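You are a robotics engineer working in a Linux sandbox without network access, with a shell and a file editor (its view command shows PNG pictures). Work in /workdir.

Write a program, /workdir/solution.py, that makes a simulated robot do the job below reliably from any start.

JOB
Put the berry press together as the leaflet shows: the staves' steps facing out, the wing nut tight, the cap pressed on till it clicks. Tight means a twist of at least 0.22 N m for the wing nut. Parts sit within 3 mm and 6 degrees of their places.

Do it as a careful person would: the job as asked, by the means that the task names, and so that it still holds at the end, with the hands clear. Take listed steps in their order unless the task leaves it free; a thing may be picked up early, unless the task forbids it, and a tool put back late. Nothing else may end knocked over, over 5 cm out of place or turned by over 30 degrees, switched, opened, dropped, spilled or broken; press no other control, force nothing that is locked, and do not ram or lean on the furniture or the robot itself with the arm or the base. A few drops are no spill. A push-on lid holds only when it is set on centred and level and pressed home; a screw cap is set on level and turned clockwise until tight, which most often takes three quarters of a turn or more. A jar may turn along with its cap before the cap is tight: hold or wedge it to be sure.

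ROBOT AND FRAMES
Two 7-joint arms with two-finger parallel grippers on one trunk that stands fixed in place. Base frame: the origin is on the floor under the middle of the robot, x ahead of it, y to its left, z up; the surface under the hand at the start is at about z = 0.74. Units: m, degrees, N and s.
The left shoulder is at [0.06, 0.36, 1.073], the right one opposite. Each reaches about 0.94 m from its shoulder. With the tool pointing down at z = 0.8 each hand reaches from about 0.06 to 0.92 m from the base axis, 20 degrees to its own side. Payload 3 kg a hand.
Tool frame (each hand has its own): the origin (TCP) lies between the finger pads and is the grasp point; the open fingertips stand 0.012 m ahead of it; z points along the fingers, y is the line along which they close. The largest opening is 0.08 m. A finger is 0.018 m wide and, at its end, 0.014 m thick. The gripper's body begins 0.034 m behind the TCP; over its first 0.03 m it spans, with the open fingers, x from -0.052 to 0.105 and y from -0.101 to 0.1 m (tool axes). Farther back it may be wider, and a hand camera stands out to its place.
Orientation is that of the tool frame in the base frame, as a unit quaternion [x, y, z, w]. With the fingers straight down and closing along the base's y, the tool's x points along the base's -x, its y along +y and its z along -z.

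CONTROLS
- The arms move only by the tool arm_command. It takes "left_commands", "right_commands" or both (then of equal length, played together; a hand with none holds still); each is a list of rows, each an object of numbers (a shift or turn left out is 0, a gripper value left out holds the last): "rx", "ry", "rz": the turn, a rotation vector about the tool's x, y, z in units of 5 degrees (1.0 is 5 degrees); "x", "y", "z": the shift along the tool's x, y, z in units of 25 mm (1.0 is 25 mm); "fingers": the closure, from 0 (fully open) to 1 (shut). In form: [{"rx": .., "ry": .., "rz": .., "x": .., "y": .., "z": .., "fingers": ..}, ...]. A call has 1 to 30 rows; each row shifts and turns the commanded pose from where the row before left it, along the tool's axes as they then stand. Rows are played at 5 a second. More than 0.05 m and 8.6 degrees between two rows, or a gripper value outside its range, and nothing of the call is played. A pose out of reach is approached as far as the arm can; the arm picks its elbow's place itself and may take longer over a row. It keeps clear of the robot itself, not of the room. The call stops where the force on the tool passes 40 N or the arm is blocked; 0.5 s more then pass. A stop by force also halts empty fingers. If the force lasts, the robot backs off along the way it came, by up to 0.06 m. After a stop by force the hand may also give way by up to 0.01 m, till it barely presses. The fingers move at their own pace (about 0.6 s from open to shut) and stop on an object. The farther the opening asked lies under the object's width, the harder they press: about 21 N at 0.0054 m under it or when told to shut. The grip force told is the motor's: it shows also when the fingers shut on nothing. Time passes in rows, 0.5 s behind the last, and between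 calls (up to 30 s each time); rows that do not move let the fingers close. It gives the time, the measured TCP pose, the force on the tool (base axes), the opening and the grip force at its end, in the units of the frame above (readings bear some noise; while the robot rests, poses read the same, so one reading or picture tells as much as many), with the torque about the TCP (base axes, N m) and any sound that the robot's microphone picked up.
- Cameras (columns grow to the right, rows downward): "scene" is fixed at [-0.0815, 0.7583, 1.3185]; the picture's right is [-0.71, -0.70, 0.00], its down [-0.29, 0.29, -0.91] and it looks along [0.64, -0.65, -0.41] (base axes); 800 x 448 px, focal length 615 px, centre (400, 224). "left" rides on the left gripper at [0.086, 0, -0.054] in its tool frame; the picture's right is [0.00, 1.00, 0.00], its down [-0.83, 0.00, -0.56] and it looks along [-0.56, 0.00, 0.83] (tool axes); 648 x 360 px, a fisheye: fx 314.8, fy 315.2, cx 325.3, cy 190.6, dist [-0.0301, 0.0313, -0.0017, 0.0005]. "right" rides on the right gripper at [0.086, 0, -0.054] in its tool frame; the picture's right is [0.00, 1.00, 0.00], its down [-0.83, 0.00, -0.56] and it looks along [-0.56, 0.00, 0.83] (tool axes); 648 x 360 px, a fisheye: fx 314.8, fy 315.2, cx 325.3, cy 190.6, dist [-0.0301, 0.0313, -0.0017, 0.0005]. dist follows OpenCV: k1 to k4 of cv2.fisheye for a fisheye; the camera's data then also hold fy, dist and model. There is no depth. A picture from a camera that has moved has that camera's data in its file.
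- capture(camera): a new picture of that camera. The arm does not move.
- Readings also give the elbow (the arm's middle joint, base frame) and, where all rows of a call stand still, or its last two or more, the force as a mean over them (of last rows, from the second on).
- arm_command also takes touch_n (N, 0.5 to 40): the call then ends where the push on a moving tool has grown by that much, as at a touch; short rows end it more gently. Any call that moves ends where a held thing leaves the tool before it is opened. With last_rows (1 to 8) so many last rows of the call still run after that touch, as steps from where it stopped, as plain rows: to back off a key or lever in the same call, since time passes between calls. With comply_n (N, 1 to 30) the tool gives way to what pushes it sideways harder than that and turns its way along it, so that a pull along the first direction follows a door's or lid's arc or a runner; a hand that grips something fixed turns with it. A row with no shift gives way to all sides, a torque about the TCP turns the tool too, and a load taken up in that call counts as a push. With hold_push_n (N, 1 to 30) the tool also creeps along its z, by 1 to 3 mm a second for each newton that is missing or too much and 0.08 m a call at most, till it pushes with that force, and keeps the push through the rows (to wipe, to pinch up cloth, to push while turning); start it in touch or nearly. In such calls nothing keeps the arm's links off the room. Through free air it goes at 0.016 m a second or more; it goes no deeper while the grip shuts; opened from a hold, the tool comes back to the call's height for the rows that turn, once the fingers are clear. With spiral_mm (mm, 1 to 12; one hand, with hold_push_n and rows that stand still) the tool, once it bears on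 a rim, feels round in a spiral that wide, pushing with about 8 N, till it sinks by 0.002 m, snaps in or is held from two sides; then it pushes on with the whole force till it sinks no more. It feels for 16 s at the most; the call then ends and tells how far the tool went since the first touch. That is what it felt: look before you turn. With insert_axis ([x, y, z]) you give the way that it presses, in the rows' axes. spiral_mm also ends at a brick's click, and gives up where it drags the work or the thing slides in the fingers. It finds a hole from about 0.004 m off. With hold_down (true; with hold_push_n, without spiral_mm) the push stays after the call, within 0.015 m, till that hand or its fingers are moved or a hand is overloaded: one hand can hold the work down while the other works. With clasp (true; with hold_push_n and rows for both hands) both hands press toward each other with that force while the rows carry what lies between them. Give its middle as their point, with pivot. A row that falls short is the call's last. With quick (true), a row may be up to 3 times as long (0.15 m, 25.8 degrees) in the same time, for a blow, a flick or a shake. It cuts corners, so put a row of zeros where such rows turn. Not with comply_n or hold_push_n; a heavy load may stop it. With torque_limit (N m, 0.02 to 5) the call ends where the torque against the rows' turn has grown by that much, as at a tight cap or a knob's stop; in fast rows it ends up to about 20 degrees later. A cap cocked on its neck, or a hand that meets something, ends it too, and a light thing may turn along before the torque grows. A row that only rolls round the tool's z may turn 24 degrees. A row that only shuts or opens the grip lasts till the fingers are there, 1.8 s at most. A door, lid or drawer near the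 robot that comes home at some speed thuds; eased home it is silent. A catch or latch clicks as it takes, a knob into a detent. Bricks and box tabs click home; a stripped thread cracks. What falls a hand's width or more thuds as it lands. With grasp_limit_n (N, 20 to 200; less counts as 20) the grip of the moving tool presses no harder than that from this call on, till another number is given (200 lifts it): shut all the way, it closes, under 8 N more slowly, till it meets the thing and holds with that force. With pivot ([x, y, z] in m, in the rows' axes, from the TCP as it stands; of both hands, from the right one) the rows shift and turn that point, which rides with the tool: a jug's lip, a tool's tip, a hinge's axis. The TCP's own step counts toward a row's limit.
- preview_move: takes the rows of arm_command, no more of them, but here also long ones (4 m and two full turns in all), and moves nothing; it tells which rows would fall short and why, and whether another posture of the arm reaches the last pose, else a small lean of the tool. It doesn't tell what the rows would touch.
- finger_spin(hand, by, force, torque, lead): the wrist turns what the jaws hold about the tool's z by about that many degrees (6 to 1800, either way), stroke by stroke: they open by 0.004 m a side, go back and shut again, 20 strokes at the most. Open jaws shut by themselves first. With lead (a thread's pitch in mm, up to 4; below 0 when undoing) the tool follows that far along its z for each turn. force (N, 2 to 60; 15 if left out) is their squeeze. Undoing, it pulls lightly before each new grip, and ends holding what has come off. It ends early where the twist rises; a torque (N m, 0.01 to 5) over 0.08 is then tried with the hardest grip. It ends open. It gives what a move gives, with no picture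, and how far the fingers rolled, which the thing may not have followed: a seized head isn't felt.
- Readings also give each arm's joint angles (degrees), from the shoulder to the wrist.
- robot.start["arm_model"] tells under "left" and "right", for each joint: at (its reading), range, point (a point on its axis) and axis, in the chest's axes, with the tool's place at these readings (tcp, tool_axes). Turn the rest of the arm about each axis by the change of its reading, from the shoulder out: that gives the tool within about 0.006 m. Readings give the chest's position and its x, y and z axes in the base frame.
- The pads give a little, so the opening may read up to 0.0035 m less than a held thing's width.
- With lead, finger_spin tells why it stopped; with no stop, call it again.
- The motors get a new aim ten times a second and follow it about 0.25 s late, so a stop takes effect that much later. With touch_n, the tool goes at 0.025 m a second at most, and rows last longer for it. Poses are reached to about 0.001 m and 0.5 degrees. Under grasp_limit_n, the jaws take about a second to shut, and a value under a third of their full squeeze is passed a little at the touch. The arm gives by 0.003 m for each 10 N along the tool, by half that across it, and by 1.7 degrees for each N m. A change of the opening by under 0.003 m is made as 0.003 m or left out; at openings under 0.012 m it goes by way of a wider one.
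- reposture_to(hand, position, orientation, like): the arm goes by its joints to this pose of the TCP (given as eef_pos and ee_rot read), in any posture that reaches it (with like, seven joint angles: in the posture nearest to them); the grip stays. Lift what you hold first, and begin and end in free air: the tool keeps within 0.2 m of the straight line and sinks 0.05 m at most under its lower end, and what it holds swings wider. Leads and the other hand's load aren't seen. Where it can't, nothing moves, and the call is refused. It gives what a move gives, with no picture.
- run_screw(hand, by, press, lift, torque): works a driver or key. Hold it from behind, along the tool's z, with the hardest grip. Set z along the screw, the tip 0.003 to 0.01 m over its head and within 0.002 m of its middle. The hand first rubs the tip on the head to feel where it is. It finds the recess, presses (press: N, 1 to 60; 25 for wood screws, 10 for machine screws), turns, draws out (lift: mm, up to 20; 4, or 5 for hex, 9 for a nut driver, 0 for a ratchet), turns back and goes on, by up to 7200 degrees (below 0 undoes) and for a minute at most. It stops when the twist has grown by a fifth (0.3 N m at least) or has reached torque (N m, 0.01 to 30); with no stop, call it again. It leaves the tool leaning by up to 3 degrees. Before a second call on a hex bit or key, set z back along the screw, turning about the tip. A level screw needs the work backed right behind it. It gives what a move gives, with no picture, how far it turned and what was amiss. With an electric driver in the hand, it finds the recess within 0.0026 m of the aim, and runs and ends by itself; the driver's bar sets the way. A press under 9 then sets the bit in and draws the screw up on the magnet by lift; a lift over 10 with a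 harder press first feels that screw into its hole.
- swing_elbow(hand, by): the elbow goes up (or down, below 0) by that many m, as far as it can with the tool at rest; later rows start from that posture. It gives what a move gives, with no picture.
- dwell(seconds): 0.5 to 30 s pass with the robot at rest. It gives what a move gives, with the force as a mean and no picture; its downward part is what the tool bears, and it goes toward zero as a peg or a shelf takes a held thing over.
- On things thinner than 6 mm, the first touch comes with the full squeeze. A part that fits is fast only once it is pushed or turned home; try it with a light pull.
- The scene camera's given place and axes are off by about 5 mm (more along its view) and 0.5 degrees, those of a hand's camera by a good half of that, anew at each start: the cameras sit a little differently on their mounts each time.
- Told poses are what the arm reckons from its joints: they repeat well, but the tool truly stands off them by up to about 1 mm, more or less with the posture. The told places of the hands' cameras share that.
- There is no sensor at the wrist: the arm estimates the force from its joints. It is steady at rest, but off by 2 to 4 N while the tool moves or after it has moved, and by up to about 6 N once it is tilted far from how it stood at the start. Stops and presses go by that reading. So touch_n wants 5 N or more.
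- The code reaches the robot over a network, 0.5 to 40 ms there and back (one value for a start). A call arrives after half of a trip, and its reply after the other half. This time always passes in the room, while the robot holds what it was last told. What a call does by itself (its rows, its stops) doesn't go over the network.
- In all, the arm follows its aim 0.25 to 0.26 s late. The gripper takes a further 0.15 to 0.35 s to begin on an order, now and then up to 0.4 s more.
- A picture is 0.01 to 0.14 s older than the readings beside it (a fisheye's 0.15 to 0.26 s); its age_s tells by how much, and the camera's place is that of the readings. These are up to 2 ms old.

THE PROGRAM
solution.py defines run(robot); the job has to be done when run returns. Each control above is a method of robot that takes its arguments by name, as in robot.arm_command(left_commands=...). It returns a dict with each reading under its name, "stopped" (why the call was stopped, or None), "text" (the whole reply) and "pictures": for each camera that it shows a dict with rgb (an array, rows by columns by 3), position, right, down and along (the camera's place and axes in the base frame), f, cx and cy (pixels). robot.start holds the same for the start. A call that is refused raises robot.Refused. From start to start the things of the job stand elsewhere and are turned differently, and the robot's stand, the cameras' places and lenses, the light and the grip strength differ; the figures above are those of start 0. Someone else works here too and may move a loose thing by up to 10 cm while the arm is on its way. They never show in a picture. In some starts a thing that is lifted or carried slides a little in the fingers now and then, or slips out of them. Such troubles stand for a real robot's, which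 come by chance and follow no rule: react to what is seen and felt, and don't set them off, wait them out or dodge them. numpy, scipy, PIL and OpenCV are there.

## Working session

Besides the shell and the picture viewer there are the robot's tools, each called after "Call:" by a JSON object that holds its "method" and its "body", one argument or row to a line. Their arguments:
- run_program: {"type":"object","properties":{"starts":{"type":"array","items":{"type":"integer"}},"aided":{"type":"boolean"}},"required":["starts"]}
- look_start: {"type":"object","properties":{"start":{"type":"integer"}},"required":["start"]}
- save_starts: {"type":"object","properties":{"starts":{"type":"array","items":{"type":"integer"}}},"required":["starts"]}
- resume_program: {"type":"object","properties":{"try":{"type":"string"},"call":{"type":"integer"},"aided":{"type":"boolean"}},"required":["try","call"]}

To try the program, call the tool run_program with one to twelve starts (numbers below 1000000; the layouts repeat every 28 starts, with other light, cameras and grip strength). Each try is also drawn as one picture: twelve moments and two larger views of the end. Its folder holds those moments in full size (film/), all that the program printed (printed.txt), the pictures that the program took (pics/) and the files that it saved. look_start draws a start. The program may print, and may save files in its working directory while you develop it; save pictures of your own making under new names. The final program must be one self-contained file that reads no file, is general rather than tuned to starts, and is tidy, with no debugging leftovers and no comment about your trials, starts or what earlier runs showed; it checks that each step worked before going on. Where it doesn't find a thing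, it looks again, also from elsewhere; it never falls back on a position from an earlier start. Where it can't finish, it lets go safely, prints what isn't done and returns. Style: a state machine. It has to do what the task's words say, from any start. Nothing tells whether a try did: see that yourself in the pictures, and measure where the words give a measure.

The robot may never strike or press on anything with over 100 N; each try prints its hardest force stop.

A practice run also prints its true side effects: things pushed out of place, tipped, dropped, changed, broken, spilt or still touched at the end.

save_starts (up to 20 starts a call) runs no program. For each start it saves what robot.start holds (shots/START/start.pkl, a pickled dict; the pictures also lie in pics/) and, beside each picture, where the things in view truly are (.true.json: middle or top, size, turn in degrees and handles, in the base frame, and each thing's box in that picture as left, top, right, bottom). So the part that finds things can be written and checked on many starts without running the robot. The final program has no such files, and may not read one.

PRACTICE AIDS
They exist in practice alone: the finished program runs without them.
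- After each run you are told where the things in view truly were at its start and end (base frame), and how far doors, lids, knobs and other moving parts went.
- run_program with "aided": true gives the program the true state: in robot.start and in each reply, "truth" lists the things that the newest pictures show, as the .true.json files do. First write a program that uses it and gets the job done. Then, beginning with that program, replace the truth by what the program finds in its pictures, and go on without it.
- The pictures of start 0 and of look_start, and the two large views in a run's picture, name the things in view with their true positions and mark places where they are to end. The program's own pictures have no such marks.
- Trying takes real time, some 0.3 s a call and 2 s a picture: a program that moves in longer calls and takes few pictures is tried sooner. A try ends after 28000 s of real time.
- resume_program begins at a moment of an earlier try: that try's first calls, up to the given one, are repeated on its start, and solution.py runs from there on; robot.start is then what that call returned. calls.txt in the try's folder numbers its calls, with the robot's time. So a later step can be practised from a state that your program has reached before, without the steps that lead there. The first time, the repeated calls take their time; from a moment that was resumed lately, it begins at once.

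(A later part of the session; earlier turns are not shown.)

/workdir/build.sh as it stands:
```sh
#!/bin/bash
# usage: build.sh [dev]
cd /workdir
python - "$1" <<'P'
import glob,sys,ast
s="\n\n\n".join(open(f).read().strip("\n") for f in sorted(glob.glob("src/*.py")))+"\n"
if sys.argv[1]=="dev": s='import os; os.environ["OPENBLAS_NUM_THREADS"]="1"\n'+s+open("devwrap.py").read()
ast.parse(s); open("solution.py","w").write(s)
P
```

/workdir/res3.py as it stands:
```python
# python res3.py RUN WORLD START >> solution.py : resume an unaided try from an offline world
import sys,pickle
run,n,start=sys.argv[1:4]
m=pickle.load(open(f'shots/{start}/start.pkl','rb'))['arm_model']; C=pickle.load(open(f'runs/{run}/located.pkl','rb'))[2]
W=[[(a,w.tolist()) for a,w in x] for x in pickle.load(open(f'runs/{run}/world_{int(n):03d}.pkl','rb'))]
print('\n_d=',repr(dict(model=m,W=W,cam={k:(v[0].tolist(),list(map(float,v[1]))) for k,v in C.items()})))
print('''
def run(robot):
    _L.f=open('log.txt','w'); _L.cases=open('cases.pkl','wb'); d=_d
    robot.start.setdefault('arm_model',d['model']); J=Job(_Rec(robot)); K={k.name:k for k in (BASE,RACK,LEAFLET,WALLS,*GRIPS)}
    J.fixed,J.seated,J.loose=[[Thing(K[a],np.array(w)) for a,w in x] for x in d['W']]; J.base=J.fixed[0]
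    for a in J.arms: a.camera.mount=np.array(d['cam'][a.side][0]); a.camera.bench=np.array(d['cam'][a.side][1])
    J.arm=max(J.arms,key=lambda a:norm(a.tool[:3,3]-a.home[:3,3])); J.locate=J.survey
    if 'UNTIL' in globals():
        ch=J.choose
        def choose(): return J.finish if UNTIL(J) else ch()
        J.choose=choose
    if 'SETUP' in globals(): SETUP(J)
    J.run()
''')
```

```bash
cd /workdir; echo new; cat o1.txt; echo old; cat o2.txt
```

```text
new
[0, 1, 2, 3, 4, 5, 6, 7, 8, 9, 10, 11, 12, 13, 14, 15, 16, 17, 18, 19, 20, 21, 22, 23, 24, 25, 26, 27]
0 y0.05 trips16 cost41.5 gap88(survey) q3 49 lim14(approach stave) swings0 views[18, 16] [] 94
1 y0.10 trips17 cost53.1 gap35(finish) q3 60 lim13(approach pressing plate) swings0 views[18, 17, 16] [] 84
2 y0.10 trips16 cost47.1 gap56(hover) q3 39 lim15(survey) swings0 views[17, 16] [] 82
3 y-0.05 trips16 cost40.4 gap251(survey) q3 42 lim14(approach spacer) swings0 views[17, 16] [] 77
4 y-0.00 trips16 cost50.7 gap144(survey) q3 71 lim11(approach stave) swings1 views[18, 16] [] 88
5 y0.05 trips16 cost36.4 gap139(approach stave) q3 59 lim15(survey) swings0 views[17, 16] [] 78
6 y-0.05 trips18 cost80.1 gap138(hover) q3 80 lim16(survey) swings0 views[18, 18, 18, 16] [] 97
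7 y0.00 trips16 cost48.1 gap143(survey) q3 59 lim9(carry spacer) swings0 views[18, 16] [] 87
8 y-0.05 trips17 cost51.5 gap109(approach stave) q3 80 lim15(approach pressing plate) swings0 views[18, 17, 16] [] 154
9 y-0.05 trips16 cost50.4 gap208(approach wing nut) q3 80 lim15(survey) swings0 views[18, 16] [] 104
10 y0.05 trips16 cost46.8 gap102(survey) q3 69 lim14(approach spacer) swings0 views[18, 16] [] 75
11 y-0.10 trips16 cost49.2 gap222(survey) q3 78 lim15(approach spacer) swings1 views[18, 16] [] 115
12 y0.05 trips18 cost66.6 gap82(survey) q3 70 lim12(approach stave) swings1 views[18, 18, 18, 16] [] 132
13 y-0.10 trips16 cost43.9 gap218(survey) q3 78 lim16(survey) swings0 views[18, 16] [] 91
14 y-0.05 trips17 cost55.4 gap188(approach stave) q3 73 lim15(survey) swings0 views[18, 18, 16] [] 79
15 y0.05 trips16 cost38.7 gap166(approach washer) q3 49 lim14(approach spacer) swings0 views[17, 16] [] 91
16 y-0.10 trips16 cost48.6 gap278(approach wing nut) q3 78 lim15(approach washer) swings0 views[16, 16] [] 124
17 y0.00 trips16 cost45.6 gap112(approach stave) q3 71 lim15(survey) swings0 views[18, 16] [] 107
18 y-0.10 trips17 cost47.1 gap264(approach washer) q3 78 lim15(survey) swings0 views[18, 17, 16] [] 212
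19 y0.05 trips17 cost44.7 gap99(approach stave) q3 60 lim16(survey) swings0 views[18, 18, 16] [] 84
20 y-0.05 trips16 cost41.9 gap211(survey) q3 43 lim9(approach spacer) swings0 views[17, 16] [] 103
21 y-0.00 trips16 cost44.5 gap177(survey) q3 57 lim15(survey) swings0 views[18, 16] [] 91
22 y-0.00 trips16 cost42.5 gap150(survey) q3 71 lim15(survey) swings0 views[18, 16] [] 72
23 y0.05 trips16 cost47.9 gap105(survey) q3 59 lim10(carry stave) swings0 views[17, 16] [] 91
24 y-0.05 trips16 cost40.2 gap181(approach wing nut) q3 80 lim16(survey) swings0 views[18, 16] [] 80
25 y0.00 trips16 cost41.1 gap136(survey) q3 70 lim12(carry stave) swings0 views[18, 16] [] 79
old
[0, 1, 2, 3, 4, 5, 6, 7, 8, 9, 10, 11, 12, 13, 14, 15, 16, 17, 18, 19, 20, 21, 22, 23, 24, 25, 26, 27]
0 y0.05 trips16 cost41.2 gap88(survey) q3 51 lim14(approach stave) swings0 views[17, 16] [] 93
1 y0.10 trips17 cost53.1 gap35(finish) q3 60 lim13(approach pressing plate) swings0 views[18, 17, 16] [] 85
2 y0.10 trips16 cost47.1 gap56(hover) q3 39 lim15(survey) swings0 views[17, 16] [] 79
3 y-0.05 trips16 cost40.4 gap251(survey) q3 42 lim14(approach spacer) swings0 views[17, 16] [] 75
4 y-0.00 trips17 cost51.8 gap129(finish) q3 71 lim11(approach stave) swings0 views[18, 16, 18] ['carry wing nut: there is no clear way'] 93
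5 y0.05 trips16 cost36.4 gap139(approach stave) q3 59 lim15(survey) swings0 views[17, 16] [] 76
6 y-0.05 trips18 cost80.1 gap138(hover) q3 80 lim16(survey) swings0 views[18, 18, 18, 16] [] 96
7 y0.00 trips16 cost48.1 gap143(survey) q3 59 lim9(carry spacer) swings0 views[18, 16] [] 86
8 y-0.05 trips17 cost51.5 gap109(approach stave) q3 80 lim15(approach pressing plate) swings0 views[18, 17, 16] [] 149
9 y-0.05 trips16 cost50.4 gap208(approach wing nut) q3 80 lim15(survey) swings0 views[18, 16] [] 106
10 y0.05 trips16 cost46.8 gap102(survey) q3 69 lim14(approach spacer) swings0 views[18, 16] [] 74
11 y-0.10 trips13 cost44.4 gap222(survey) q3 78 lim18(approach stave) swings0 views[18] ['survey: there is no clear way', 'survey there is no clear way', 'approach spacer: there is no clear way', 'survey there is no clear way', 'approach spacer: there is no clear way', 'finish there is no clear way'] 109
12 y0.05 trips18 cost66.6 gap82(survey) q3 138 lim10(approach stave) swings0 views[18, 18, 18, 16] [] 119
13 y-0.10 trips16 cost43.9 gap218(survey) q3 78 lim16(survey) swings0 views[18, 16] [] 97
14 y-0.05 trips17 cost55.4 gap188(approach stave) q3 73 lim15(survey) swings0 views[18, 18, 16] [] 79
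15 y0.05 trips16 cost38.7 gap166(approach washer) q3 49 lim14(approach spacer) swings0 views[17, 16] [] 86
16 y-0.10 trips16 cost48.6 gap278(approach wing nut) q3 78 lim15(approach washer) swings0 views[16, 16] [] 109
17 y0.00 trips16 cost45.6 gap112(approach stave) q3 71 lim15(survey) swings0 views[18, 16] [] 94
18 y-0.10 trips17 cost47.1 gap264(approach washer) q3 78 lim15(survey) swings0 views[18, 17, 16] [] 232
19 y0.05 trips17 cost44.7 gap99(approach stave) q3 60 lim16(survey) swings0 views[18, 18, 16] [] 80
20 y-0.05 trips16 cost41.9 gap211(survey) q3 43 lim9(approach spacer) swings0 views[17, 16] [] 104
21 y-0.00 trips16 cost44.5 gap177(survey) q3 57 lim15(survey) swings0 views[18, 16] [] 99
22 y-0.00 trips16 cost42.5 gap150(survey) q3 71 lim15(survey) swings0 views[18, 16] [] 77
23 y0.05 trips16 cost47.9 gap105(survey) q3 59 lim10(carry stave) swings0 views[17, 16] [] 86
24 y-0.05 trips16 cost40.2 gap181(approach wing nut) q3 80 lim16(survey) swings0 views[18, 16] [] 83
25 y0.00 trips16 cost41.1 gap136(survey) q3 70 lim12(carry stave) swings0 views[18, 16] [] 78
```

```bash
cd /workdir; sleep 200; tail -2 o1.txt o2.txt 2>/dev/null || (tail -n2 o1.txt; tail -n2 o2.txt); pkill -f "kin.py src"; ./build.sh dev; python res3.py 048_start225 999 215 >> solution.py; cat >> solution.py <<'E'
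def SETUP(J):
    J.tight=True; J.arm=J.arms[1]; J.locate=J.press_cap
E
```

```text
26 y-0.10 trips16 cost48.2 gap254(survey) q3 78 lim13(approach spacer) swings0 views[17, 16] [] 103
27 y-0.05 trips16 cost45.1 gap201(approach washer) q3 80 lim14(approach pressing plate) swings0 views[18, 16] [] 107
26 y-0.10 trips16 cost48.2 gap254(survey) q3 78 lim13(approach spacer) swings0 views[17, 16] [] 88
27 y-0.05 trips16 cost45.1 gap201(approach washer) q3 80 lim14(approach pressing plate) swings0 views[18, 16] [] 90
```

Call:
{"method": "resume_program", "body": {
  "try": "runs/048_start225",
  "call": 552
}}

```text
start 225: the program ran to its end; ended at 1368 s after 13 calls; force stops 0; side effects: none; picture: runs/051_start225/film.png
truly, at the start (base frame, m): socket ring middle [0.452, 0.011, 0.752], turned -157.0 degrees; oak stave middle [0.865, 0.441, 0.787], turned -163.0 degrees; oak stave middle [0.565, 0.192, 0.787], turned 115.0 degrees; oak stave middle [0.725, 0.21, 0.787], turned -28.0 degrees; oak stave middle [0.78, 0.194, 0.787], turned 120.0 degrees; oak stave middle [0.649, 0.342, 0.787], turned -88.0 degrees; oak stave middle [0.587, 0.299, 0.787], turned -108.0 degrees; oak stave middle [0.586, 0.465, 0.787], turned 58.0 degrees; oak stave middle [0.823, 0.12, 0.787], turned 115.0 degrees; top hoop middle [0.733, -0.16, 0.749], turned 158.0 degrees; pressing plate middle [0.426, 0.319, 0.766], turned 80.0 degrees; spacer block middle [0.516, 0.448, 0.752], turned 26.0 degrees; spacer block middle [0.716, 0.521, 0.752], turned 16.0 degrees; thrust washer middle [0.757, -0.354, 0.744], turned 32.0 degrees; wing nut middle [0.82, 0.011, 0.75], turned 17.0 degrees; spindle cap middle [0.6, -0.372, 0.749], turned 98.0 degrees
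truly, at the end (base frame, m): socket ring middle [0.68, 0.1, 0.787], turned -135.0 degrees; oak stave middle [0.641, 0.061, 0.826], turned -135.0 degrees; oak stave middle [0.625, 0.101, 0.826], turned 180.0 degrees; oak stave middle [0.719, 0.061, 0.826], turned -45.0 degrees; oak stave middle [0.72, 0.139, 0.826], turned 45.0 degrees; oak stave middle [0.736, 0.1, 0.826], turned 0.0 degrees; oak stave middle [0.68, 0.044, 0.827], turned -91.0 degrees; oak stave middle [0.681, 0.156, 0.826], turned 90.0 degrees; oak stave middle [0.641, 0.14, 0.826], turned 135.0 degrees; top hoop middle [0.679, 0.1, 0.861], turned 89.0 degrees; pressing plate middle [0.68, 0.1, 0.809], turned 22.0 degrees; spacer block middle [0.681, 0.099, 0.847], turned -3.0 degrees; spacer block middle [0.68, 0.1, 0.871], turned 0.0 degrees; thrust washer middle [0.68, 0.1, 0.887], turned 33.0 degrees; wing nut middle [0.68, 0.1, 0.901], turned 101.0 degrees; spindle cap middle [0.68, 0.1, 0.922], turned -66.0 degrees
The press is together.
```

```bash
cd /workdir; ./build.sh; cp -r src src_052; cp solution.py final_052.py; awk 'length>120' solution.py | wc -l; python -m pyflakes solution.py 2>&1 | head; diff final_047.py solution.py
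```

```text
0
python3.13: No module named pyflakes
306,307c306,307
<         """How many degrees each posture keeps from the joints' limits and from a stretched elbow."""
<         low, high = self.limits[:, 0] + (5, 5, 5, 28, 5, 10, 18), self.limits[:, 1] - (5, 5, 5, 3, 5, 10, 18)
---
>         """How many degrees each posture keeps from the joints' limits, a stretched elbow and a flipped shoulder."""
>         low, high = self.limits[:, 0] + (5, 5, 74, 28, 5, 10, 18), self.limits[:, 1] - (5, 5, 74, 3, 5, 10, 18)
352c352
<         spacing = max(6 * MM, self.shape.radius / 35)
---
>         spacing = np.clip(self.shape.radius / 35, 6 * MM, 30 * MM)
406c406
<              + box(-500, 500, -830, -725, 0, 800))
---
>              + box(-1000, 500, -830, -725, 0, 800))
961c961
<         """Whether the forearm, which bulges inward toward the wrist, is clear in all the postures."""
---
>         """Whether the wide elbow and the forearm, which bulges inward by the wrist, are clear in all the postures."""
964c964,965
<         links = np.concatenate([forearm, forearm[3:] + 0.08 * inward]).reshape(-1, 3)
---
>         elbow = [joints[:, 3] + side * axes[:, 3] for side in (-0.075, 0.075)]
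>         links = np.concatenate([elbow, forearm, forearm[3:] + 0.08 * inward]).reshape(-1, 3)
1419a1421,1428
>     def route_to(self, *way):
>         """A route from here, if need be once the elbow is swung up; None if there is none."""
>         route = find_route(self.chain, self.joints, self.tool, *way)
>         if route is None:
>             self.reading = self.robot.swing_elbow(hand=self.side, by=0.3)
>             route = find_route(self.chain, self.joints, self.tool, *way)
>         return route
> 
1421a1431
>         route = self.route_to(end, room, max(opening, self.opening), load, over)
1423d1432
<         route = find_route(self.chain, self.joints, self.tool, end, room, max(opening, self.opening), load, over)
2071c2080
<             if not find_route(arm.chain, arm.joints, arm.tool, arm.home, self.room, FULL_OPENING):
---
>             if not arm.route_to(arm.home, self.room, FULL_OPENING):
```

Call:
{"method": "run_program", "body": {
  "starts": [228,229,230,231,232,233,234,235,236,237,253,254]
}}

```text
start 228: the program ran to its end; ended at 1061 s after 412 calls; force stops 0; side effects: none; picture: runs/052_start228/film.png
truly, at the start (base frame, m): socket ring middle [0.589, -0.239, 0.752], turned -82.0 degrees; oak stave middle [0.415, 0.127, 0.787], turned 61.0 degrees; oak stave middle [0.685, 0.115, 0.787], turned -8.0 degrees; oak stave middle [0.834, 0.247, 0.787], turned -126.0 degrees; oak stave middle [0.792, 0.058, 0.787], turned -159.0 degrees; oak stave middle [0.746, 0.103, 0.787], turned -157.0 degrees; oak stave middle [0.832, -0.018, 0.787], turned 161.0 degrees; oak stave middle [0.907, 0.353, 0.787], turned 37.0 degrees; oak stave middle [0.414, 0.268, 0.787], turned -163.0 degrees; top hoop middle [0.905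, -0.383, 0.749], turned 27.0 degrees; pressing plate middle [0.586, 0.224, 0.766], turned -20.0 degrees; spacer block middle [0.828, 0.167, 0.752], turned -1.0 degrees; spacer block middle [0.618, 0.387, 0.752], turned 159.0 degrees; thrust washer middle [0.56, -0.085, 0.744], turned -150.0 degrees; wing nut middle [0.448, -0.308, 0.75], turned 127.0 degrees; spindle cap middle [0.702, -0.444, 0.749], turned 74.0 degrees
truly, at the end (base frame, m): socket ring middle [0.68, 0.0, 0.787], turned -45.0 degrees; oak stave middle [0.624, 0.0, 0.826], turned -180.0 degrees; oak stave middle [0.679, 0.056, 0.826], turned 90.0 degrees; oak stave middle [0.735, 0.0, 0.826], turned 0.0 degrees; oak stave middle [0.68, -0.055, 0.826], turned -90.0 degrees; oak stave middle [0.719, 0.04, 0.826], turned 45.0 degrees; oak stave middle [0.641, -0.039, 0.826], turned -135.0 degrees; oak stave middle [0.719, -0.039, 0.826], turned -45.0 degrees; oak stave middle [0.641, 0.04, 0.826], turned 135.0 degrees; top hoop middle [0.68, 0.001, 0.861], turned 90.0 degrees; pressing plate middle [0.68, 0.0, 0.809], turned -37.0 degrees; spacer block middle [0.68, 0.001, 0.847], turned -30.0 degrees; spacer block middle [0.679, 0.0, 0.871], turned 119.0 degrees; thrust washer middle [0.68, 0.0, 0.887], turned -135.0 degrees; wing nut middle [0.68, 0.0, 0.901], turned 76.0 degrees; spindle cap middle [0.68, 0.0, 0.922], turned 104.0 degrees
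reach_down: the hand met something over the socket ring
The press is together.

start 229: the program ran to its end; ended at 1054 s after 424 calls; force stops 0; side effects: none; picture: runs/052_start229/film.png
truly, at the start (base frame, m): socket ring middle [0.611, -0.181, 0.752], turned 179.0 degrees; oak stave middle [0.552, 0.197, 0.787], turned 172.0 degrees; oak stave middle [0.797, 0.144, 0.787], turned 170.0 degrees; oak stave middle [0.64, 0.392, 0.787], turned 26.0 degrees; oak stave middle [0.53, 0.422, 0.787], turned 128.0 degrees; oak stave middle [0.636, 0.221, 0.787], turned -119.0 degrees; oak stave middle [0.822, 0.305, 0.787], turned 21.0 degrees; oak stave middle [0.564, 0.104, 0.787], turned 151.0 degrees; oak stave middle [0.81, 0.416, 0.787], turned -31.0 degrees; top hoop middle [0.792, -0.222, 0.749], turned 178.0 degrees; pressing plate middle [0.473, 0.088, 0.766], turned -19.0 degrees; spacer block middle [0.674, 0.486, 0.752], turned 52.0 degrees; spacer block middle [0.573, 0.338, 0.752], turned -108.0 degrees; thrust washer middle [0.645, -0.44, 0.744], turned -129.0 degrees; wing nut middle [0.775, -0.383, 0.75], turned -49.0 degrees; spindle cap middle [0.685, -0.355, 0.749], turned 156.0 degrees
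truly, at the end (base frame, m): socket ring middle [0.68, 0.049, 0.787], turned -90.0 degrees; oak stave middle [0.68, 0.105, 0.826], turned 91.0 degrees; oak stave middle [0.641, 0.089, 0.826], turned 135.0 degrees; oak stave middle [0.736, 0.049, 0.826], turned 0.0 degrees; oak stave middle [0.641, 0.01, 0.826], turned -135.0 degrees; oak stave middle [0.625, 0.049, 0.826], turned 180.0 degrees; oak stave middle [0.68, -0.006, 0.826], turned -90.0 degrees; oak stave middle [0.719, 0.089, 0.826], turned 45.0 degrees; oak stave middle [0.719, 0.01, 0.826], turned -45.0 degrees; top hoop middle [0.68, 0.05, 0.861], turned -90.0 degrees; pressing plate middle [0.681, 0.05, 0.809], turned -3.0 degrees; spacer block middle [0.681, 0.049, 0.871], turned 22.0 degrees; spacer block middle [0.68, 0.051, 0.847], turned -149.0 degrees; thrust washer middle [0.68, 0.05, 0.887], turned -100.0 degrees; wing nut middle [0.68, 0.05, 0.901], turned -106.0 degrees; spindle cap middle [0.68, 0.05, 0.924], turned -173.0 degrees
reach_down: the hand met something over the socket ring
The press is together.

start 230: the program ran to its end; ended at 1052 s after 428 calls; force stops 0; side effects: none; picture: runs/052_start230/film.png
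truly, at the start (base frame, m): socket ring middle [0.634, -0.221, 0.752], turned -97.0 degrees; oak stave middle [0.528, 0.018, 0.787], turned 159.0 degrees; oak stave middle [0.785, -0.006, 0.787], turned 111.0 degrees; oak stave middle [0.777, 0.088, 0.787], turned -144.0 degrees; oak stave middle [0.833, 0.268, 0.787], turned 66.0 degrees; oak stave middle [0.499, 0.331, 0.787], turned -67.0 degrees; oak stave middle [0.74, 0.381, 0.787], turned -167.0 degrees; oak stave middle [0.621, 0.391, 0.787], turned 56.0 degrees; oak stave middle [0.522, -0.157, 0.787], turned -70.0 degrees; top hoop middle [0.85, -0.385, 0.749], turned 81.0 degrees; pressing plate middle [0.537, 0.143, 0.766], turned -104.0 degrees; spacer block middle [0.643, 0.123, 0.752], turned -104.0 degrees; spacer block middle [0.924, 0.274, 0.752], turned -38.0 degrees; thrust washer middle [0.629, -0.365, 0.744], turned -2.0 degrees; wing nut middle [0.486, -0.297, 0.75], turned -53.0 degrees; spindle cap middle [0.658, -0.476, 0.749], turned -32.0 degrees
truly, at the end (base frame, m): socket ring middle [0.68, -0.051, 0.787], turned 0.0 degrees; oak stave middle [0.735, -0.051, 0.826], turned 0.0 degrees; oak stave middle [0.68, 0.005, 0.826], turned 90.0 degrees; oak stave middle [0.624, -0.051, 0.826], turned 179.0 degrees; oak stave middle [0.641, -0.011, 0.826], turned 135.0 degrees; oak stave middle [0.719, -0.09, 0.826], turned -45.0 degrees; oak stave middle [0.719, -0.011, 0.826], turned 45.0 degrees; oak stave middle [0.68, -0.106, 0.826], turned -90.0 degrees; oak stave middle [0.641, -0.09, 0.826], turned -135.0 degrees; top hoop middle [0.681, -0.051, 0.861], turned 90.0 degrees; pressing plate middle [0.68, -0.05, 0.809], turned -100.0 degrees; spacer block middle [0.679, -0.05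, 0.871], turned -144.0 degrees; spacer block middle [0.68, -0.05, 0.847], turned -85.0 degrees; thrust washer middle [0.68, -0.051, 0.887], turned 4.0 degrees; wing nut middle [0.68, -0.05, 0.901], turned -114.0 degrees; spindle cap middle [0.68, -0.05, 0.922], turned 13.0 degrees
reach_down: the hand met something over the washer
The press is together.

start 231: the program ran to its end; ended at 1316 s after 547 calls; force stops 0; side effects: none; picture: runs/052_start231/film.png
truly, at the start (base frame, m): socket ring middle [0.716, -0.18, 0.752], turned -121.0 degrees; oak stave middle [0.561, 0.022, 0.787], turned -35.0 degrees; oak stave middle [0.804, 0.067, 0.787], turned 27.0 degrees; oak stave middle [0.594, -0.125, 0.787], turned -144.0 degrees; oak stave middle [0.494, 0.059, 0.787], turned -88.0 degrees; oak stave middle [0.657, 0.139, 0.787], turned -163.0 degrees; oak stave middle [0.851, 0.18, 0.787], turned 6.0 degrees; oak stave middle [0.644, 0.444, 0.787], turned 172.0 degrees; oak stave middle [0.72, 0.119, 0.787], turned 164.0 degrees; top hoop middle [0.851, -0.4, 0.749], turned -85.0 degrees; pressing plate middle [0.541, 0.184, 0.766], turned -58.0 degrees; spacer block middle [0.781, 0.501, 0.752], turned 162.0 degrees; spacer block middle [0.94, 0.388, 0.752], turned 99.0 degrees; thrust washer middle [0.542, -0.381, 0.744], turned 102.0 degrees; wing nut middle [0.52, -0.113, 0.75], turned -154.0 degrees; spindle cap middle [0.678, -0.324, 0.749], turned 71.0 degrees
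truly, at the end (base frame, m): socket ring middle [0.68, 0.0, 0.787], turned 90.0 degrees; oak stave middle [0.719, -0.039, 0.826], turned -44.0 degrees; oak stave middle [0.625, 0.0, 0.827], turned 180.0 degrees; oak stave middle [0.641, -0.039, 0.827], turned -135.0 degrees; oak stave middle [0.719, 0.04, 0.826], turned 45.0 degrees; oak stave middle [0.68, 0.055, 0.827], turned 90.0 degrees; oak stave middle [0.735, 0.001, 0.826], turned 0.0 degrees; oak stave middle [0.641, 0.039, 0.827], turned 135.0 degrees; oak stave middle [0.681, -0.055, 0.826], turned -90.0 degrees; top hoop middle [0.681, 0.0, 0.861], turned 89.0 degrees; pressing plate middle [0.68, 0.0, 0.809], turned -72.0 degrees; spacer block middle [0.68, 0.001, 0.871], turned 121.0 degrees; spacer block middle [0.68, 0.0, 0.847], turned 18.0 degrees; thrust washer middle [0.681, 0.0, 0.887], turned 103.0 degrees; wing nut middle [0.68, 0.0, 0.901], turned -109.0 degrees; spindle cap middle [0.68, 0.0, 0.922], turned 106.0 degrees
try_again: the spacer won't go in
grasp: the fingers didn't close on the spacer
The press is together.

start 232: the program ran to its end; ended at 1065 s after 431 calls; force stops 0; side effects: none; picture: runs/052_start232/film.png
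truly, at the start (base frame, m): socket ring middle [0.492, -0.224, 0.752], turned 84.0 degrees; oak stave middle [0.632, 0.063, 0.787], turned 99.0 degrees; oak stave middle [0.658, 0.337, 0.787], turned 175.0 degrees; oak stave middle [0.514, 0.003, 0.787], turned 134.0 degrees; oak stave middle [0.482, 0.064, 0.787], turned 177.0 degrees; oak stave middle [0.837, 0.059, 0.787], turned -155.0 degrees; oak stave middle [0.633, 0.115, 0.787], turned -173.0 degrees; oak stave middle [0.913, 0.257, 0.787], turned 56.0 degrees; oak stave middle [0.632, 0.406, 0.787], turned 141.0 degrees; top hoop middle [0.718, -0.301, 0.749], turned -119.0 degrees; pressing plate middle [0.505, 0.315, 0.766], turned 83.0 degrees; spacer block middle [0.83, 0.134, 0.752], turned -26.0 degrees; spacer block middle [0.611, 0.249, 0.752], turned 111.0 degrees; thrust washer middle [0.819, -0.091, 0.744], turned 32.0 degrees; wing nut middle [0.752, -0.461, 0.75], turned 102.0 degrees; spindle cap middle [0.453, -0.386, 0.749], turned 100.0 degrees
truly, at the end (base frame, m): socket ring middle [0.68, -0.05, 0.787], turned 135.0 degrees; oak stave middle [0.624, -0.049, 0.826], turned 180.0 degrees; oak stave middle [0.68, 0.006, 0.827], turned 90.0 degrees; oak stave middle [0.736, -0.05, 0.827], turned 0.0 degrees; oak stave middle [0.641, -0.01, 0.827], turned 135.0 degrees; oak stave middle [0.641, -0.089, 0.826], turned -135.0 degrees; oak stave middle [0.72, -0.089, 0.826], turned -45.0 degrees; oak stave middle [0.719, -0.01, 0.826], turned 45.0 degrees; oak stave middle [0.68, -0.105, 0.826], turned -90.0 degrees; top hoop middle [0.68, -0.051, 0.861], turned -90.0 degrees; pressing plate middle [0.681, -0.051, 0.809], turned 60.0 degrees; spacer block middle [0.68, -0.05, 0.847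], turned -84.0 degrees; spacer block middle [0.68, -0.051, 0.871], turned 101.0 degrees; thrust washer middle [0.68, -0.05, 0.887], turned -44.0 degrees; wing nut middle [0.68, -0.05, 0.901], turned 63.0 degrees; spindle cap middle [0.68, -0.05, 0.922], turned 130.0 degrees
The press is together.

start 233: the program ran to its end; ended at 1067 s after 436 calls; force stops 0; side effects: none; picture: runs/052_start233/film.png
truly, at the start (base frame, m): socket ring middle [0.5, -0.1, 0.752], turned 144.0 degrees; oak stave middle [0.888, 0.334, 0.787], turned 48.0 degrees; oak stave middle [0.771, 0.03, 0.787], turned -141.0 degrees; oak stave middle [0.715, 0.05, 0.787], turned -110.0 degrees; oak stave middle [0.632, -0.198, 0.787], turned 42.0 degrees; oak stave middle [0.746, 0.353, 0.787], turned -64.0 degrees; oak stave middle [0.893, 0.236, 0.787], turned -140.0 degrees; oak stave middle [0.612, 0.115, 0.787], turned 31.0 degrees; oak stave middle [0.714, -0.15, 0.787], turned 112.0 degrees; top hoop middle [0.705, -0.314, 0.749], turned 12.0 degrees; pressing plate middle [0.516, 0.083, 0.766], turned 17.0 degrees; spacer block middle [0.639, 0.22, 0.752], turned -80.0 degrees; spacer block middle [0.557, 0.302, 0.752], turned 43.0 degrees; thrust washer middle [0.741, -0.441, 0.744], turned 163.0 degrees; wing nut middle [0.556, -0.44, 0.75], turned -60.0 degrees; spindle cap middle [0.541, -0.523, 0.749], turned -141.0 degrees
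truly, at the end (base frame, m): socket ring middle [0.68, -0.05, 0.787], turned 135.0 degrees; oak stave middle [0.68, -0.106, 0.827], turned -90.0 degrees; oak stave middle [0.625, -0.05, 0.827], turned -180.0 degrees; oak stave middle [0.736, -0.05, 0.826], turned 0.0 degrees; oak stave middle [0.719, -0.089, 0.826], turned -45.0 degrees; oak stave middle [0.641, -0.089, 0.826], turned -135.0 degrees; oak stave middle [0.641, -0.011, 0.827], turned 135.0 degrees; oak stave middle [0.719, -0.011, 0.826], turned 45.0 degrees; oak stave middle [0.68, 0.005, 0.827], turned 90.0 degrees; top hoop middle [0.68, -0.052, 0.861], turned 90.0 degrees; pressing plate middle [0.68, -0.05, 0.809], turned 30.0 degrees; spacer block middle [0.68, -0.049, 0.871], turned -110.0 degrees; spacer block middle [0.68, -0.049, 0.847], turned 0.0 degrees; thrust washer middle [0.68, -0.05, 0.887], turned 178.0 degrees; wing nut middle [0.68, -0.05, 0.901], turned -117.0 degrees; spindle cap middle [0.68, -0.05, 0.922], turned -95.0 degrees
line_up: the stave has slid too far in the fingers
The press is together.

start 234: the program ran to its end; ended at 1099 s after 437 calls; force stops 0; side effects: none; picture: runs/052_start234/film.png
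truly, at the start (base frame, m): socket ring middle [0.439, -0.005, 0.752], turned -116.0 degrees; oak stave middle [0.623, 0.165, 0.787], turned 123.0 degrees; oak stave middle [0.807, 0.283, 0.787], turned 10.0 degrees; oak stave middle [0.637, 0.477, 0.787], turned -23.0 degrees; oak stave middle [0.559, 0.087, 0.787], turned -106.0 degrees; oak stave middle [0.889, 0.392, 0.787], turned 164.0 degrees; oak stave middle [0.808, 0.122, 0.787], turned -132.0 degrees; oak stave middle [0.762, -0.054, 0.787], turned -13.0 degrees; oak stave middle [0.831, 0.002, 0.787], turned -115.0 degrees; top hoop middle [0.828, -0.255, 0.749], turned -11.0 degrees; pressing plate middle [0.603, 0.341, 0.766], turned -5.0 degrees; spacer block middle [0.412, 0.288, 0.752], turned -72.0 degrees; spacer block middle [0.743, 0.485, 0.752], turned 33.0 degrees; thrust washer middle [0.571, -0.3, 0.744], turned -121.0 degrees; wing nut middle [0.489, -0.266, 0.75], turned -76.0 degrees; spindle cap middle [0.425, -0.376, 0.749], turned -54.0 degrees
truly, at the end (base frame, m): socket ring middle [0.68, 0.05, 0.787], turned -135.0 degrees; oak stave middle [0.719, 0.09, 0.826], turned 45.0 degrees; oak stave middle [0.64, 0.011, 0.826], turned -135.0 degrees; oak stave middle [0.624, 0.051, 0.826], turned 180.0 degrees; oak stave middle [0.735, 0.051, 0.826], turned 0.0 degrees; oak stave middle [0.64, 0.09, 0.826], turned 135.0 degrees; oak stave middle [0.719, 0.011, 0.826], turned -45.0 degrees; oak stave middle [0.68, 0.106, 0.826], turned 90.0 degrees; oak stave middle [0.68, -0.005, 0.826], turned -90.0 degrees; top hoop middle [0.68, 0.05, 0.861], turned 90.0 degrees; pressing plate middle [0.68, 0.05, 0.809], turned -45.0 degrees; spacer block middle [0.681, 0.05, 0.847],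 turned -145.0 degrees; spacer block middle [0.68, 0.05, 0.871], turned -7.0 degrees; thrust washer middle [0.68, 0.05, 0.887], turned -106.0 degrees; wing nut middle [0.68, 0.05, 0.901], turned -107.0 degrees; spindle cap middle [0.68, 0.05, 0.922], turned 51.0 degrees
grasp: the fingers didn't close on the socket ring
The press is together.

start 235: the program ran to its end; ended at 1045 s after 422 calls; force stops 0; side effects: none; picture: runs/052_start235/film.png
truly, at the start (base frame, m): socket ring middle [0.447, -0.206, 0.752], turned -173.0 degrees; oak stave middle [0.845, 0.314, 0.787], turned -24.0 degrees; oak stave middle [0.572, 0.312, 0.787], turned 86.0 degrees; oak stave middle [0.791, -0.04, 0.787], turned -3.0 degrees; oak stave middle [0.558, 0.257, 0.787], turned 137.0 degrees; oak stave middle [0.838, 0.102, 0.787], turned 115.0 degrees; oak stave middle [0.464, -0.061, 0.787], turned 74.0 degrees; oak stave middle [0.706, 0.351, 0.787], turned -139.0 degrees; oak stave middle [0.647, 0.284, 0.787], turned -85.0 degrees; top hoop middle [0.486, -0.596, 0.749], turned 92.0 degrees; pressing plate middle [0.46, 0.105, 0.766], turned 103.0 degrees; spacer block middle [0.553, -0.028, 0.752], turned -63.0 degrees; spacer block middle [0.626, 0.164, 0.752], turned -21.0 degrees; thrust washer middle [0.704, -0.336, 0.744], turned -142.0 degrees; wing nut middle [0.652, -0.272, 0.75], turned 178.0 degrees; spindle cap middle [0.775, -0.436, 0.749], turned -70.0 degrees
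truly, at the end (base frame, m): socket ring middle [0.68, -0.1, 0.787], turned -90.0 degrees; oak stave middle [0.625, -0.099, 0.826], turned 180.0 degrees; oak stave middle [0.641, -0.06, 0.826], turned 136.0 degrees; oak stave middle [0.736, -0.1, 0.826], turned 0.0 degrees; oak stave middle [0.68, -0.155, 0.826], turned -90.0 degrees; oak stave middle [0.68, -0.044, 0.826], turned 90.0 degrees; oak stave middle [0.72, -0.139, 0.826], turned -45.0 degrees; oak stave middle [0.641, -0.139, 0.826], turned -135.0 degrees; oak stave middle [0.72, -0.061, 0.827], turned 45.0 degrees; top hoop middle [0.68, -0.099, 0.861], turned -90.0 degrees; pressing plate middle [0.68, -0.1, 0.809], turned 84.0 degrees; spacer block middle [0.68, -0.1, 0.847], turned -78.0 degrees; spacer block middle [0.679, -0.1, 0.871], turned -34.0 degrees; thrust washer middle [0.68, -0.1, 0.887], turned -126.0 degrees; wing nut middle [0.68, -0.1, 0.901], turned 155.0 degrees; spindle cap middle [0.68, -0.1, 0.922], turned -5.0 degrees
reach_down: the hand met something over the top hoop
The press is together.

start 236: the program ran to its end; ended at 2794 s after 1183 calls; force stops 0; side effects: none; picture: runs/052_start236/film.png
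truly, at the start (base frame, m): socket ring middle [0.634, -0.147, 0.752], turned -2.0 degrees; oak stave middle [0.826, 0.117, 0.745], turned 1.0 degrees; oak stave middle [0.733, 0.143, 0.787], turned -141.0 degrees; oak stave middle [0.472, 0.088, 0.787], turned -5.0 degrees; oak stave middle [0.774, -0.087, 0.787], turned -172.0 degrees; oak stave middle [0.563, 0.337, 0.787], turned 86.0 degrees; oak stave middle [0.416, 0.225, 0.787], turned 61.0 degrees; oak stave middle [0.536, 0.02, 0.787], turned 95.0 degrees; oak stave middle [0.826, 0.358, 0.787], turned -154.0 degrees; top hoop middle [0.909, -0.319, 0.749], turned -154.0 degrees; pressing plate middle [0.584, 0.168, 0.766], turned 30.0 degrees; spacer block middle [0.901, 0.387, 0.752], turned 42.0 degrees; spacer block middle [0.563, 0.402, 0.752], turned 56.0 degrees; thrust washer middle [0.472, -0.269, 0.744], turned 144.0 degrees; wing nut middle [0.409, -0.026, 0.75], turned -178.0 degrees; spindle cap middle [0.585, -0.281, 0.749], turned -39.0 degrees
truly, at the end (base frame, m): socket ring middle [0.68, 0.05, 0.787], turned -180.0 degrees; oak stave middle [0.719, 0.09, 0.826], turned 45.0 degrees; oak stave middle [0.735, 0.051, 0.827], turned 0.0 degrees; oak stave middle [0.625, 0.049, 0.827], turned -180.0 degrees; oak stave middle [0.642, 0.011, 0.827], turned -135.0 degrees; oak stave middle [0.719, 0.011, 0.827], turned -45.0 degrees; oak stave middle [0.68, -0.006, 0.826], turned -90.0 degrees; oak stave middle [0.679, 0.105, 0.826], turned 90.0 degrees; oak stave middle [0.64, 0.089, 0.826], turned 135.0 degrees; top hoop middle [0.679, 0.05, 0.861], turned -90.0 degrees; pressing plate middle [0.68, 0.05, 0.809], turned 16.0 degrees; spacer block middle [0.68, 0.049, 0.847], turned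 -3.0 degrees; spacer block middle [0.68, 0.05, 0.871], turned 14.0 degrees; thrust washer middle [0.68, 0.05, 0.887], turned 143.0 degrees; wing nut middle [0.68, 0.05, 0.901], turned 36.0 degrees; spindle cap middle [0.68, 0.05, 0.922], turned -25.0 degrees
carry: the part slipped out of the fingers
reach_down: the hand met something over the stave
carry: the part slipped out of the fingers
carry: the part slipped out of the fingers
carry: the part slipped out of the fingers
carry: the part slipped out of the fingers
carry: the part slipped out of the fingers
The press is together.

start 237: the program ran to its end; ended at 1436 s after 591 calls; force stops 0; side effects: none; picture: runs/052_start237/film.png
truly, at the start (base frame, m): socket ring middle [0.581, -0.369, 0.752], turned -46.0 degrees; oak stave middle [0.676, 0.39, 0.787], turned -114.0 degrees; oak stave middle [0.88, 0.278, 0.787], turned -159.0 degrees; oak stave middle [0.564, -0.011, 0.787], turned -167.0 degrees; oak stave middle [0.635, 0.199, 0.787], turned -161.0 degrees; oak stave middle [0.658, 0.342, 0.787], turned -26.0 degrees; oak stave middle [0.801, 0.321, 0.787], turned 2.0 degrees; oak stave middle [0.807, -0.191, 0.787], turned 44.0 degrees; oak stave middle [0.622, 0.035, 0.787], turned 83.0 degrees; top hoop middle [0.939, -0.372, 0.749], turned 170.0 degrees; pressing plate middle [0.45, -0.085, 0.766], turned 170.0 degrees; spacer block middle [0.554, 0.184, 0.752], turned -76.0 degrees; spacer block middle [0.57, 0.325, 0.752], turned -61.0 degrees; thrust washer middle [0.606, -0.544, 0.744], turned 171.0 degrees; wing nut middle [0.77, -0.559, 0.75], turned -152.0 degrees; spindle cap middle [0.6, -0.224, 0.749], turned -124.0 degrees
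truly, at the end (base frame, m): socket ring middle [0.68, -0.1, 0.787], turned 0.0 degrees; oak stave middle [0.641, -0.06, 0.826], turned 135.0 degrees; oak stave middle [0.68, -0.044, 0.826], turned 90.0 degrees; oak stave middle [0.68, -0.155, 0.826], turned -90.0 degrees; oak stave middle [0.641, -0.139, 0.826], turned -135.0 degrees; oak stave middle [0.719, -0.139, 0.826], turned -45.0 degrees; oak stave middle [0.625, -0.1, 0.826], turned 180.0 degrees; oak stave middle [0.736, -0.1, 0.826], turned 0.0 degrees; oak stave middle [0.72, -0.061, 0.826], turned 44.0 degrees; top hoop middle [0.68, -0.1, 0.861], turned 90.0 degrees; pressing plate middle [0.68, -0.101, 0.809], turned 153.0 degrees; spacer block middle [0.68, -0.101, 0.871], turned -101.0 degrees; spacer block middle [0.68, -0.1, 0.847], turned -100.0 degrees; thrust washer middle [0.681, -0.1, 0.887], turned -144.0 degrees; wing nut middle [0.68, -0.1, 0.901], turned -121.0 degrees; spindle cap middle [0.68, -0.1, 0.922], turned -124.0 degrees
carry: the part slipped out of the fingers
carry: the part slipped out of the fingers
The press is together.

start 253: the program ran to its end; ended at 1129 s after 461 calls; force stops 0; side effects: none; picture: runs/052_start253/film.png
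truly, at the start (base frame, m): socket ring middle [0.452, 0.011, 0.752], turned -157.0 degrees; oak stave middle [0.865, 0.441, 0.787], turned -163.0 degrees; oak stave middle [0.565, 0.192, 0.787], turned 115.0 degrees; oak stave middle [0.725, 0.21, 0.787], turned -28.0 degrees; oak stave middle [0.78, 0.194, 0.787], turned 120.0 degrees; oak stave middle [0.649, 0.342, 0.787], turned -88.0 degrees; oak stave middle [0.587, 0.299, 0.787], turned -108.0 degrees; oak stave middle [0.586, 0.465, 0.787], turned 58.0 degrees; oak stave middle [0.823, 0.12, 0.787], turned 115.0 degrees; top hoop middle [0.733, -0.16, 0.749], turned 158.0 degrees; pressing plate middle [0.426, 0.319, 0.766], turned 80.0 degrees; spacer block middle [0.516, 0.448, 0.752], turned 26.0 degrees; spacer block middle [0.716, 0.521, 0.752], turned 16.0 degrees; thrust washer middle [0.757, -0.354, 0.744], turned 32.0 degrees; wing nut middle [0.82, 0.011, 0.75], turned 17.0 degrees; spindle cap middle [0.6, -0.372, 0.749], turned 98.0 degrees
truly, at the end (base frame, m): socket ring middle [0.68, 0.1, 0.787], turned -135.0 degrees; oak stave middle [0.68, 0.155, 0.827], turned 90.0 degrees; oak stave middle [0.625, 0.099, 0.827], turned -180.0 degrees; oak stave middle [0.68, 0.044, 0.826], turned -89.0 degrees; oak stave middle [0.719, 0.139, 0.827], turned 45.0 degrees; oak stave middle [0.735, 0.1, 0.826], turned 0.0 degrees; oak stave middle [0.641, 0.06, 0.826], turned -135.0 degrees; oak stave middle [0.719, 0.061, 0.826], turned -45.0 degrees; oak stave middle [0.641, 0.138, 0.827], turned 135.0 degrees; top hoop middle [0.681, 0.099, 0.861], turned 91.0 degrees; pressing plate middle [0.68, 0.099, 0.809], turned 30.0 degrees; spacer block middle [0.68, 0.1, 0.847], turned -4.0 degrees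; spacer block middle [0.68, 0.101, 0.871], turned 1.0 degrees; thrust washer middle [0.68, 0.1, 0.887], turned 45.0 degrees; wing nut middle [0.68, 0.1, 0.901], turned -106.0 degrees; spindle cap middle [0.68, 0.1, 0.922], turned 120.0 degrees
carry: the part slipped out of the fingers
The press is together.

start 254: the program ran to its end; ended at 1003 s after 409 calls; force stops 0; side effects: none; picture: runs/052_start254/film.png
truly, at the start (base frame, m): socket ring middle [0.563, -0.075, 0.752], turned -88.0 degrees; oak stave middle [0.537, 0.293, 0.787], turned -54.0 degrees; oak stave middle [0.462, 0.288, 0.787], turned -126.0 degrees; oak stave middle [0.678, 0.314, 0.787], turned -64.0 degrees; oak stave middle [0.854, 0.307, 0.787], turned 111.0 degrees; oak stave middle [0.806, 0.532, 0.787], turned 145.0 degrees; oak stave middle [0.814, 0.204, 0.787], turned -137.0 degrees; oak stave middle [0.564, 0.198, 0.787], turned -105.0 degrees; oak stave middle [0.843, 0.143, 0.787], turned -165.0 degrees; top hoop middle [0.749, -0.109, 0.749], turned -61.0 degrees; pressing plate middle [0.563, 0.074, 0.766], turned 67.0 degrees; spacer block middle [0.599, 0.554, 0.752], turned 41.0 degrees; spacer block middle [0.883, 0.476, 0.752], turned 126.0 degrees; thrust washer middle [0.677, -0.357, 0.744], turned 153.0 degrees; wing nut middle [0.605, -0.367, 0.75], turned -63.0 degrees; spindle cap middle [0.631, -0.297, 0.749], turned 87.0 degrees
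truly, at the end (base frame, m): socket ring middle [0.73, 0.101, 0.787], turned 0.0 degrees; oak stave middle [0.674, 0.101, 0.827], turned 180.0 degrees; oak stave middle [0.785, 0.1, 0.826], turned -1.0 degrees; oak stave middle [0.769, 0.139, 0.827], turned 44.0 degrees; oak stave middle [0.691, 0.14, 0.827], turned 134.0 degrees; oak stave middle [0.73, 0.155, 0.827], turned 89.0 degrees; oak stave middle [0.769, 0.061, 0.826], turned -45.0 degrees; oak stave middle [0.691, 0.061, 0.826], turned -135.0 degrees; oak stave middle [0.73, 0.045, 0.827], turned -90.0 degrees; top hoop middle [0.73, 0.099, 0.861], turned -91.0 degrees; pressing plate middle [0.73, 0.101, 0.809], turned 58.0 degrees; spacer block middle [0.73, 0.101, 0.871], turned 16.0 degrees; spacer block middle [0.73, 0.1, 0.847], turned 89.0 degrees; thrust washer middle [0.731, 0.1, 0.887], turned 151.0 degrees; wing nut middle [0.73, 0.1, 0.901], turned -146.0 degrees; spindle cap middle [0.73, 0.1, 0.922], turned 73.0 degrees
press_cap: there is no clear way
The press is together.
```

```bash
cd /workdir; tail -32 runs/052_start229/calls.txt; tail -22 runs/052_start228/calls.txt; grep -l "press_cap" runs/*/log.txt | wc -l; grep -h -B3 "press_cap #" runs/03*/log.txt | grep -i -E "click|snap" | cut -c1-220 | head -40; sed -n '/^CAP/,+3p;/^BASE/,+8p' src/d_kinds.py
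```

```text
393 994.6 s arm_command
394 994.6 s capture
395 995.8 s arm_command
396 997.5 s arm_command
397 998.8 s arm_command
398 999.9 s arm_command
399 1001.6 s arm_command
400 1011.7 s arm_command
401 1013.4 s arm_command
402 1014.7 s arm_command
403 1014.8 s capture
404 1021.0 s arm_command
405 1022.1 s arm_command
406 1026.2 s arm_command
407 1026.3 s capture
408 1028.6 s arm_command
409 1028.7 s capture
410 1031.6 s arm_command
411 1031.6 s capture
412 1033.0 s arm_command
413 1034.7 s arm_command
414 1034.7 s capture
415 1036.5 s arm_command
416 1037.8 s arm_command
417 1039.3 s arm_command
418 1043.1 s arm_command
419 1045.5 s arm_command
420 1046.8 s arm_command
421 1048.4 s arm_command
422 1050.0 s arm_command
423 1050.0 s capture
424 1054.4 s arm_command
391 1022.2 s capture
392 1028.5 s arm_command
393 1029.4 s arm_command
394 1033.6 s arm_command
395 1033.6 s capture
396 1036.1 s arm_command
397 1036.1 s capture
398 1039.3 s arm_command
399 1039.3 s capture
400 1040.7 s arm_command
401 1042.4 s arm_command
402 1042.4 s capture
403 1044.2 s arm_command
404 1045.3 s arm_command
405 1046.6 s arm_command
406 1050.4 s arm_command
407 1052.7 s arm_command
408 1054.0 s arm_command
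409 1055.6 s arm_command
410 1057.1 s arm_command
411 1057.2 s capture
412 1061.3 s arm_command
37
    # 652  the force on the tool changed by as much as  snap [680.   49.7 943.4] F [0.2, 0.8, 4.5] T [0.04, 0.04, 0.13] op 0.0
    # 475  the force on the tool changed by as much as  snap [731.4 -50.6 944.9] F [2.7, 3.8, 0.1] T [-0.3, 0.09, -0.21] op 0.0
    # 525  the force on the tool changed by as much as  snap [ 680.  -101.7  944.1] F [1.4, -1.9, 3.7] T [0.43, -0.17, -0.16] op 0.0
    # 373  the force on the tool changed by as much as  snap [680.1  -1.  943.6] F [-0.9, -0.4, 3.0] T [-0.02, 0.11, -0.18] op 0.0
    # 377  the force on the tool changed by as much as  snap [681.  -49.4 943.9] F [2.1, 2.0, -1.2] T [-0.04, 0.34, -0.01] op 0.0
    # 415  the force on the tool changed by as much as  snap [680.7 -50.5 943.4] F [0.0, -0.3, 0.3] T [0.16, -0.08, -0.07] op 0.0
    # 469  the force on the tool changed by as much as  snap [681.   49.8 943.7] F [-2.6, -0.6, 2.0] T [-0.1, -0.15, 0.06] op 0.0
    # 679  the force on the tool changed by as much as  snap [681.    1.6 945.3] F [4.3, -1.8, 0.9] T [0.25, 0.35, 0.11] op 0.0
    # 1048  the force on the tool changed by as much as  snap [679.5 -49.8 943.6] F [1.3, -0.9, 0.0] T [0.18, 0.08, 0.08] op 0.0
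    # 434  the force on the tool changed by as much as  snap [681.8  99.3 943.3] F [-2.0, 1.0, 0.8] T [0.02, -0.12, 0.13] op 0.0
    # 522  the force on the tool changed by as much as  snap [681.  -50.4 944.4] F [-1.2, 0.1, 0.3] T [-0.12, -0.22, -0.02] op 0.0
    # 784  the force on the tool changed by as much as  snap [679.2  49.6 944.8] F [-1.8, -0.8, 2.5] T [0.05, -0.24, -0.1] op 0.0
    # 1317  the force on the tool changed by as much as  snap [730.6  99.8 943.2] F [-0.7, 2.4, 0.8] T [-0.21, 0.03, 0.06] op 0.0
    # 701  the force on the tool changed by as much as  snap [678.9 -50.6 944. ] F [0.0, -2.1, -0.3] T [0.1, 0.04, 0.23] op 0.0
    # 500  the force on the tool changed by as much as  snap [680.2  -0.9 943.9] F [-2.8, 1.0, 4.1] T [-0.25, -0.05, 0.07] op 0.0
    # 669  the force on the tool changed by as much as  snap [680.7  -0.2 944.1] F [-1.1, -0.1, 1.0] T [-0.28, 0.16, 0.04] op 0.0
    # 359  the force on the tool changed by as much as  snap [681.5  98.9 945.1] F [-0.7, 0.4, 4.1] T [-0.09, 0.01, 0.27] op 0.0
BASE = Kind("base", GREEN,
            lathe([(0, 31), (89.5, 31), (96.3, 49.3), (92, 49.3), (88.4, 35), (0, 35)], 48)
            + lathe([(0, 35.1), (46, 35.1), (46, 39.6), (43, 43), (0, 43)], 8)
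            + lathe([(0, 43.1), (6.8, 43.1), (6.8, 178), (4.6, 182.4), (0, 182.4)], 16)
            + turned(prism([(-14, 32), (14, 32), (14, 35), (-14, 35)], 93, 123) + box(11.5, 14, 95, 123, 35.1, 46)
                     + box(-14, -11.5, 95, 123, 35.1, 46), 90)
            + turned(box(70, 110, -11.5, 11.5, 0, 6), 0, 120, 240))
RACK = Kind("rack", WOOD, box(-47.5, 47.5, -105, 105, 0, 24), fold=2)
LEAFLET = Kind("leaflet", GREY, prism([(0, 4.7), (2, 1), (230, 1), (230, 260), (149, 266.4)], -210, 210))
CAP = Kind("cap", BLACK, lathe([(0, 0), (11, 0), (11, 14), (7, 18), (0, 18)]),
           fold=24, rests=((0, 0), (0, 180), (0, 90)))

LEAFLET_ORDER = [RING] + [STAVE] * 8 + [HOOP, PLATE, SPACER, SPACER, WASHER, NUT, CAP]
```

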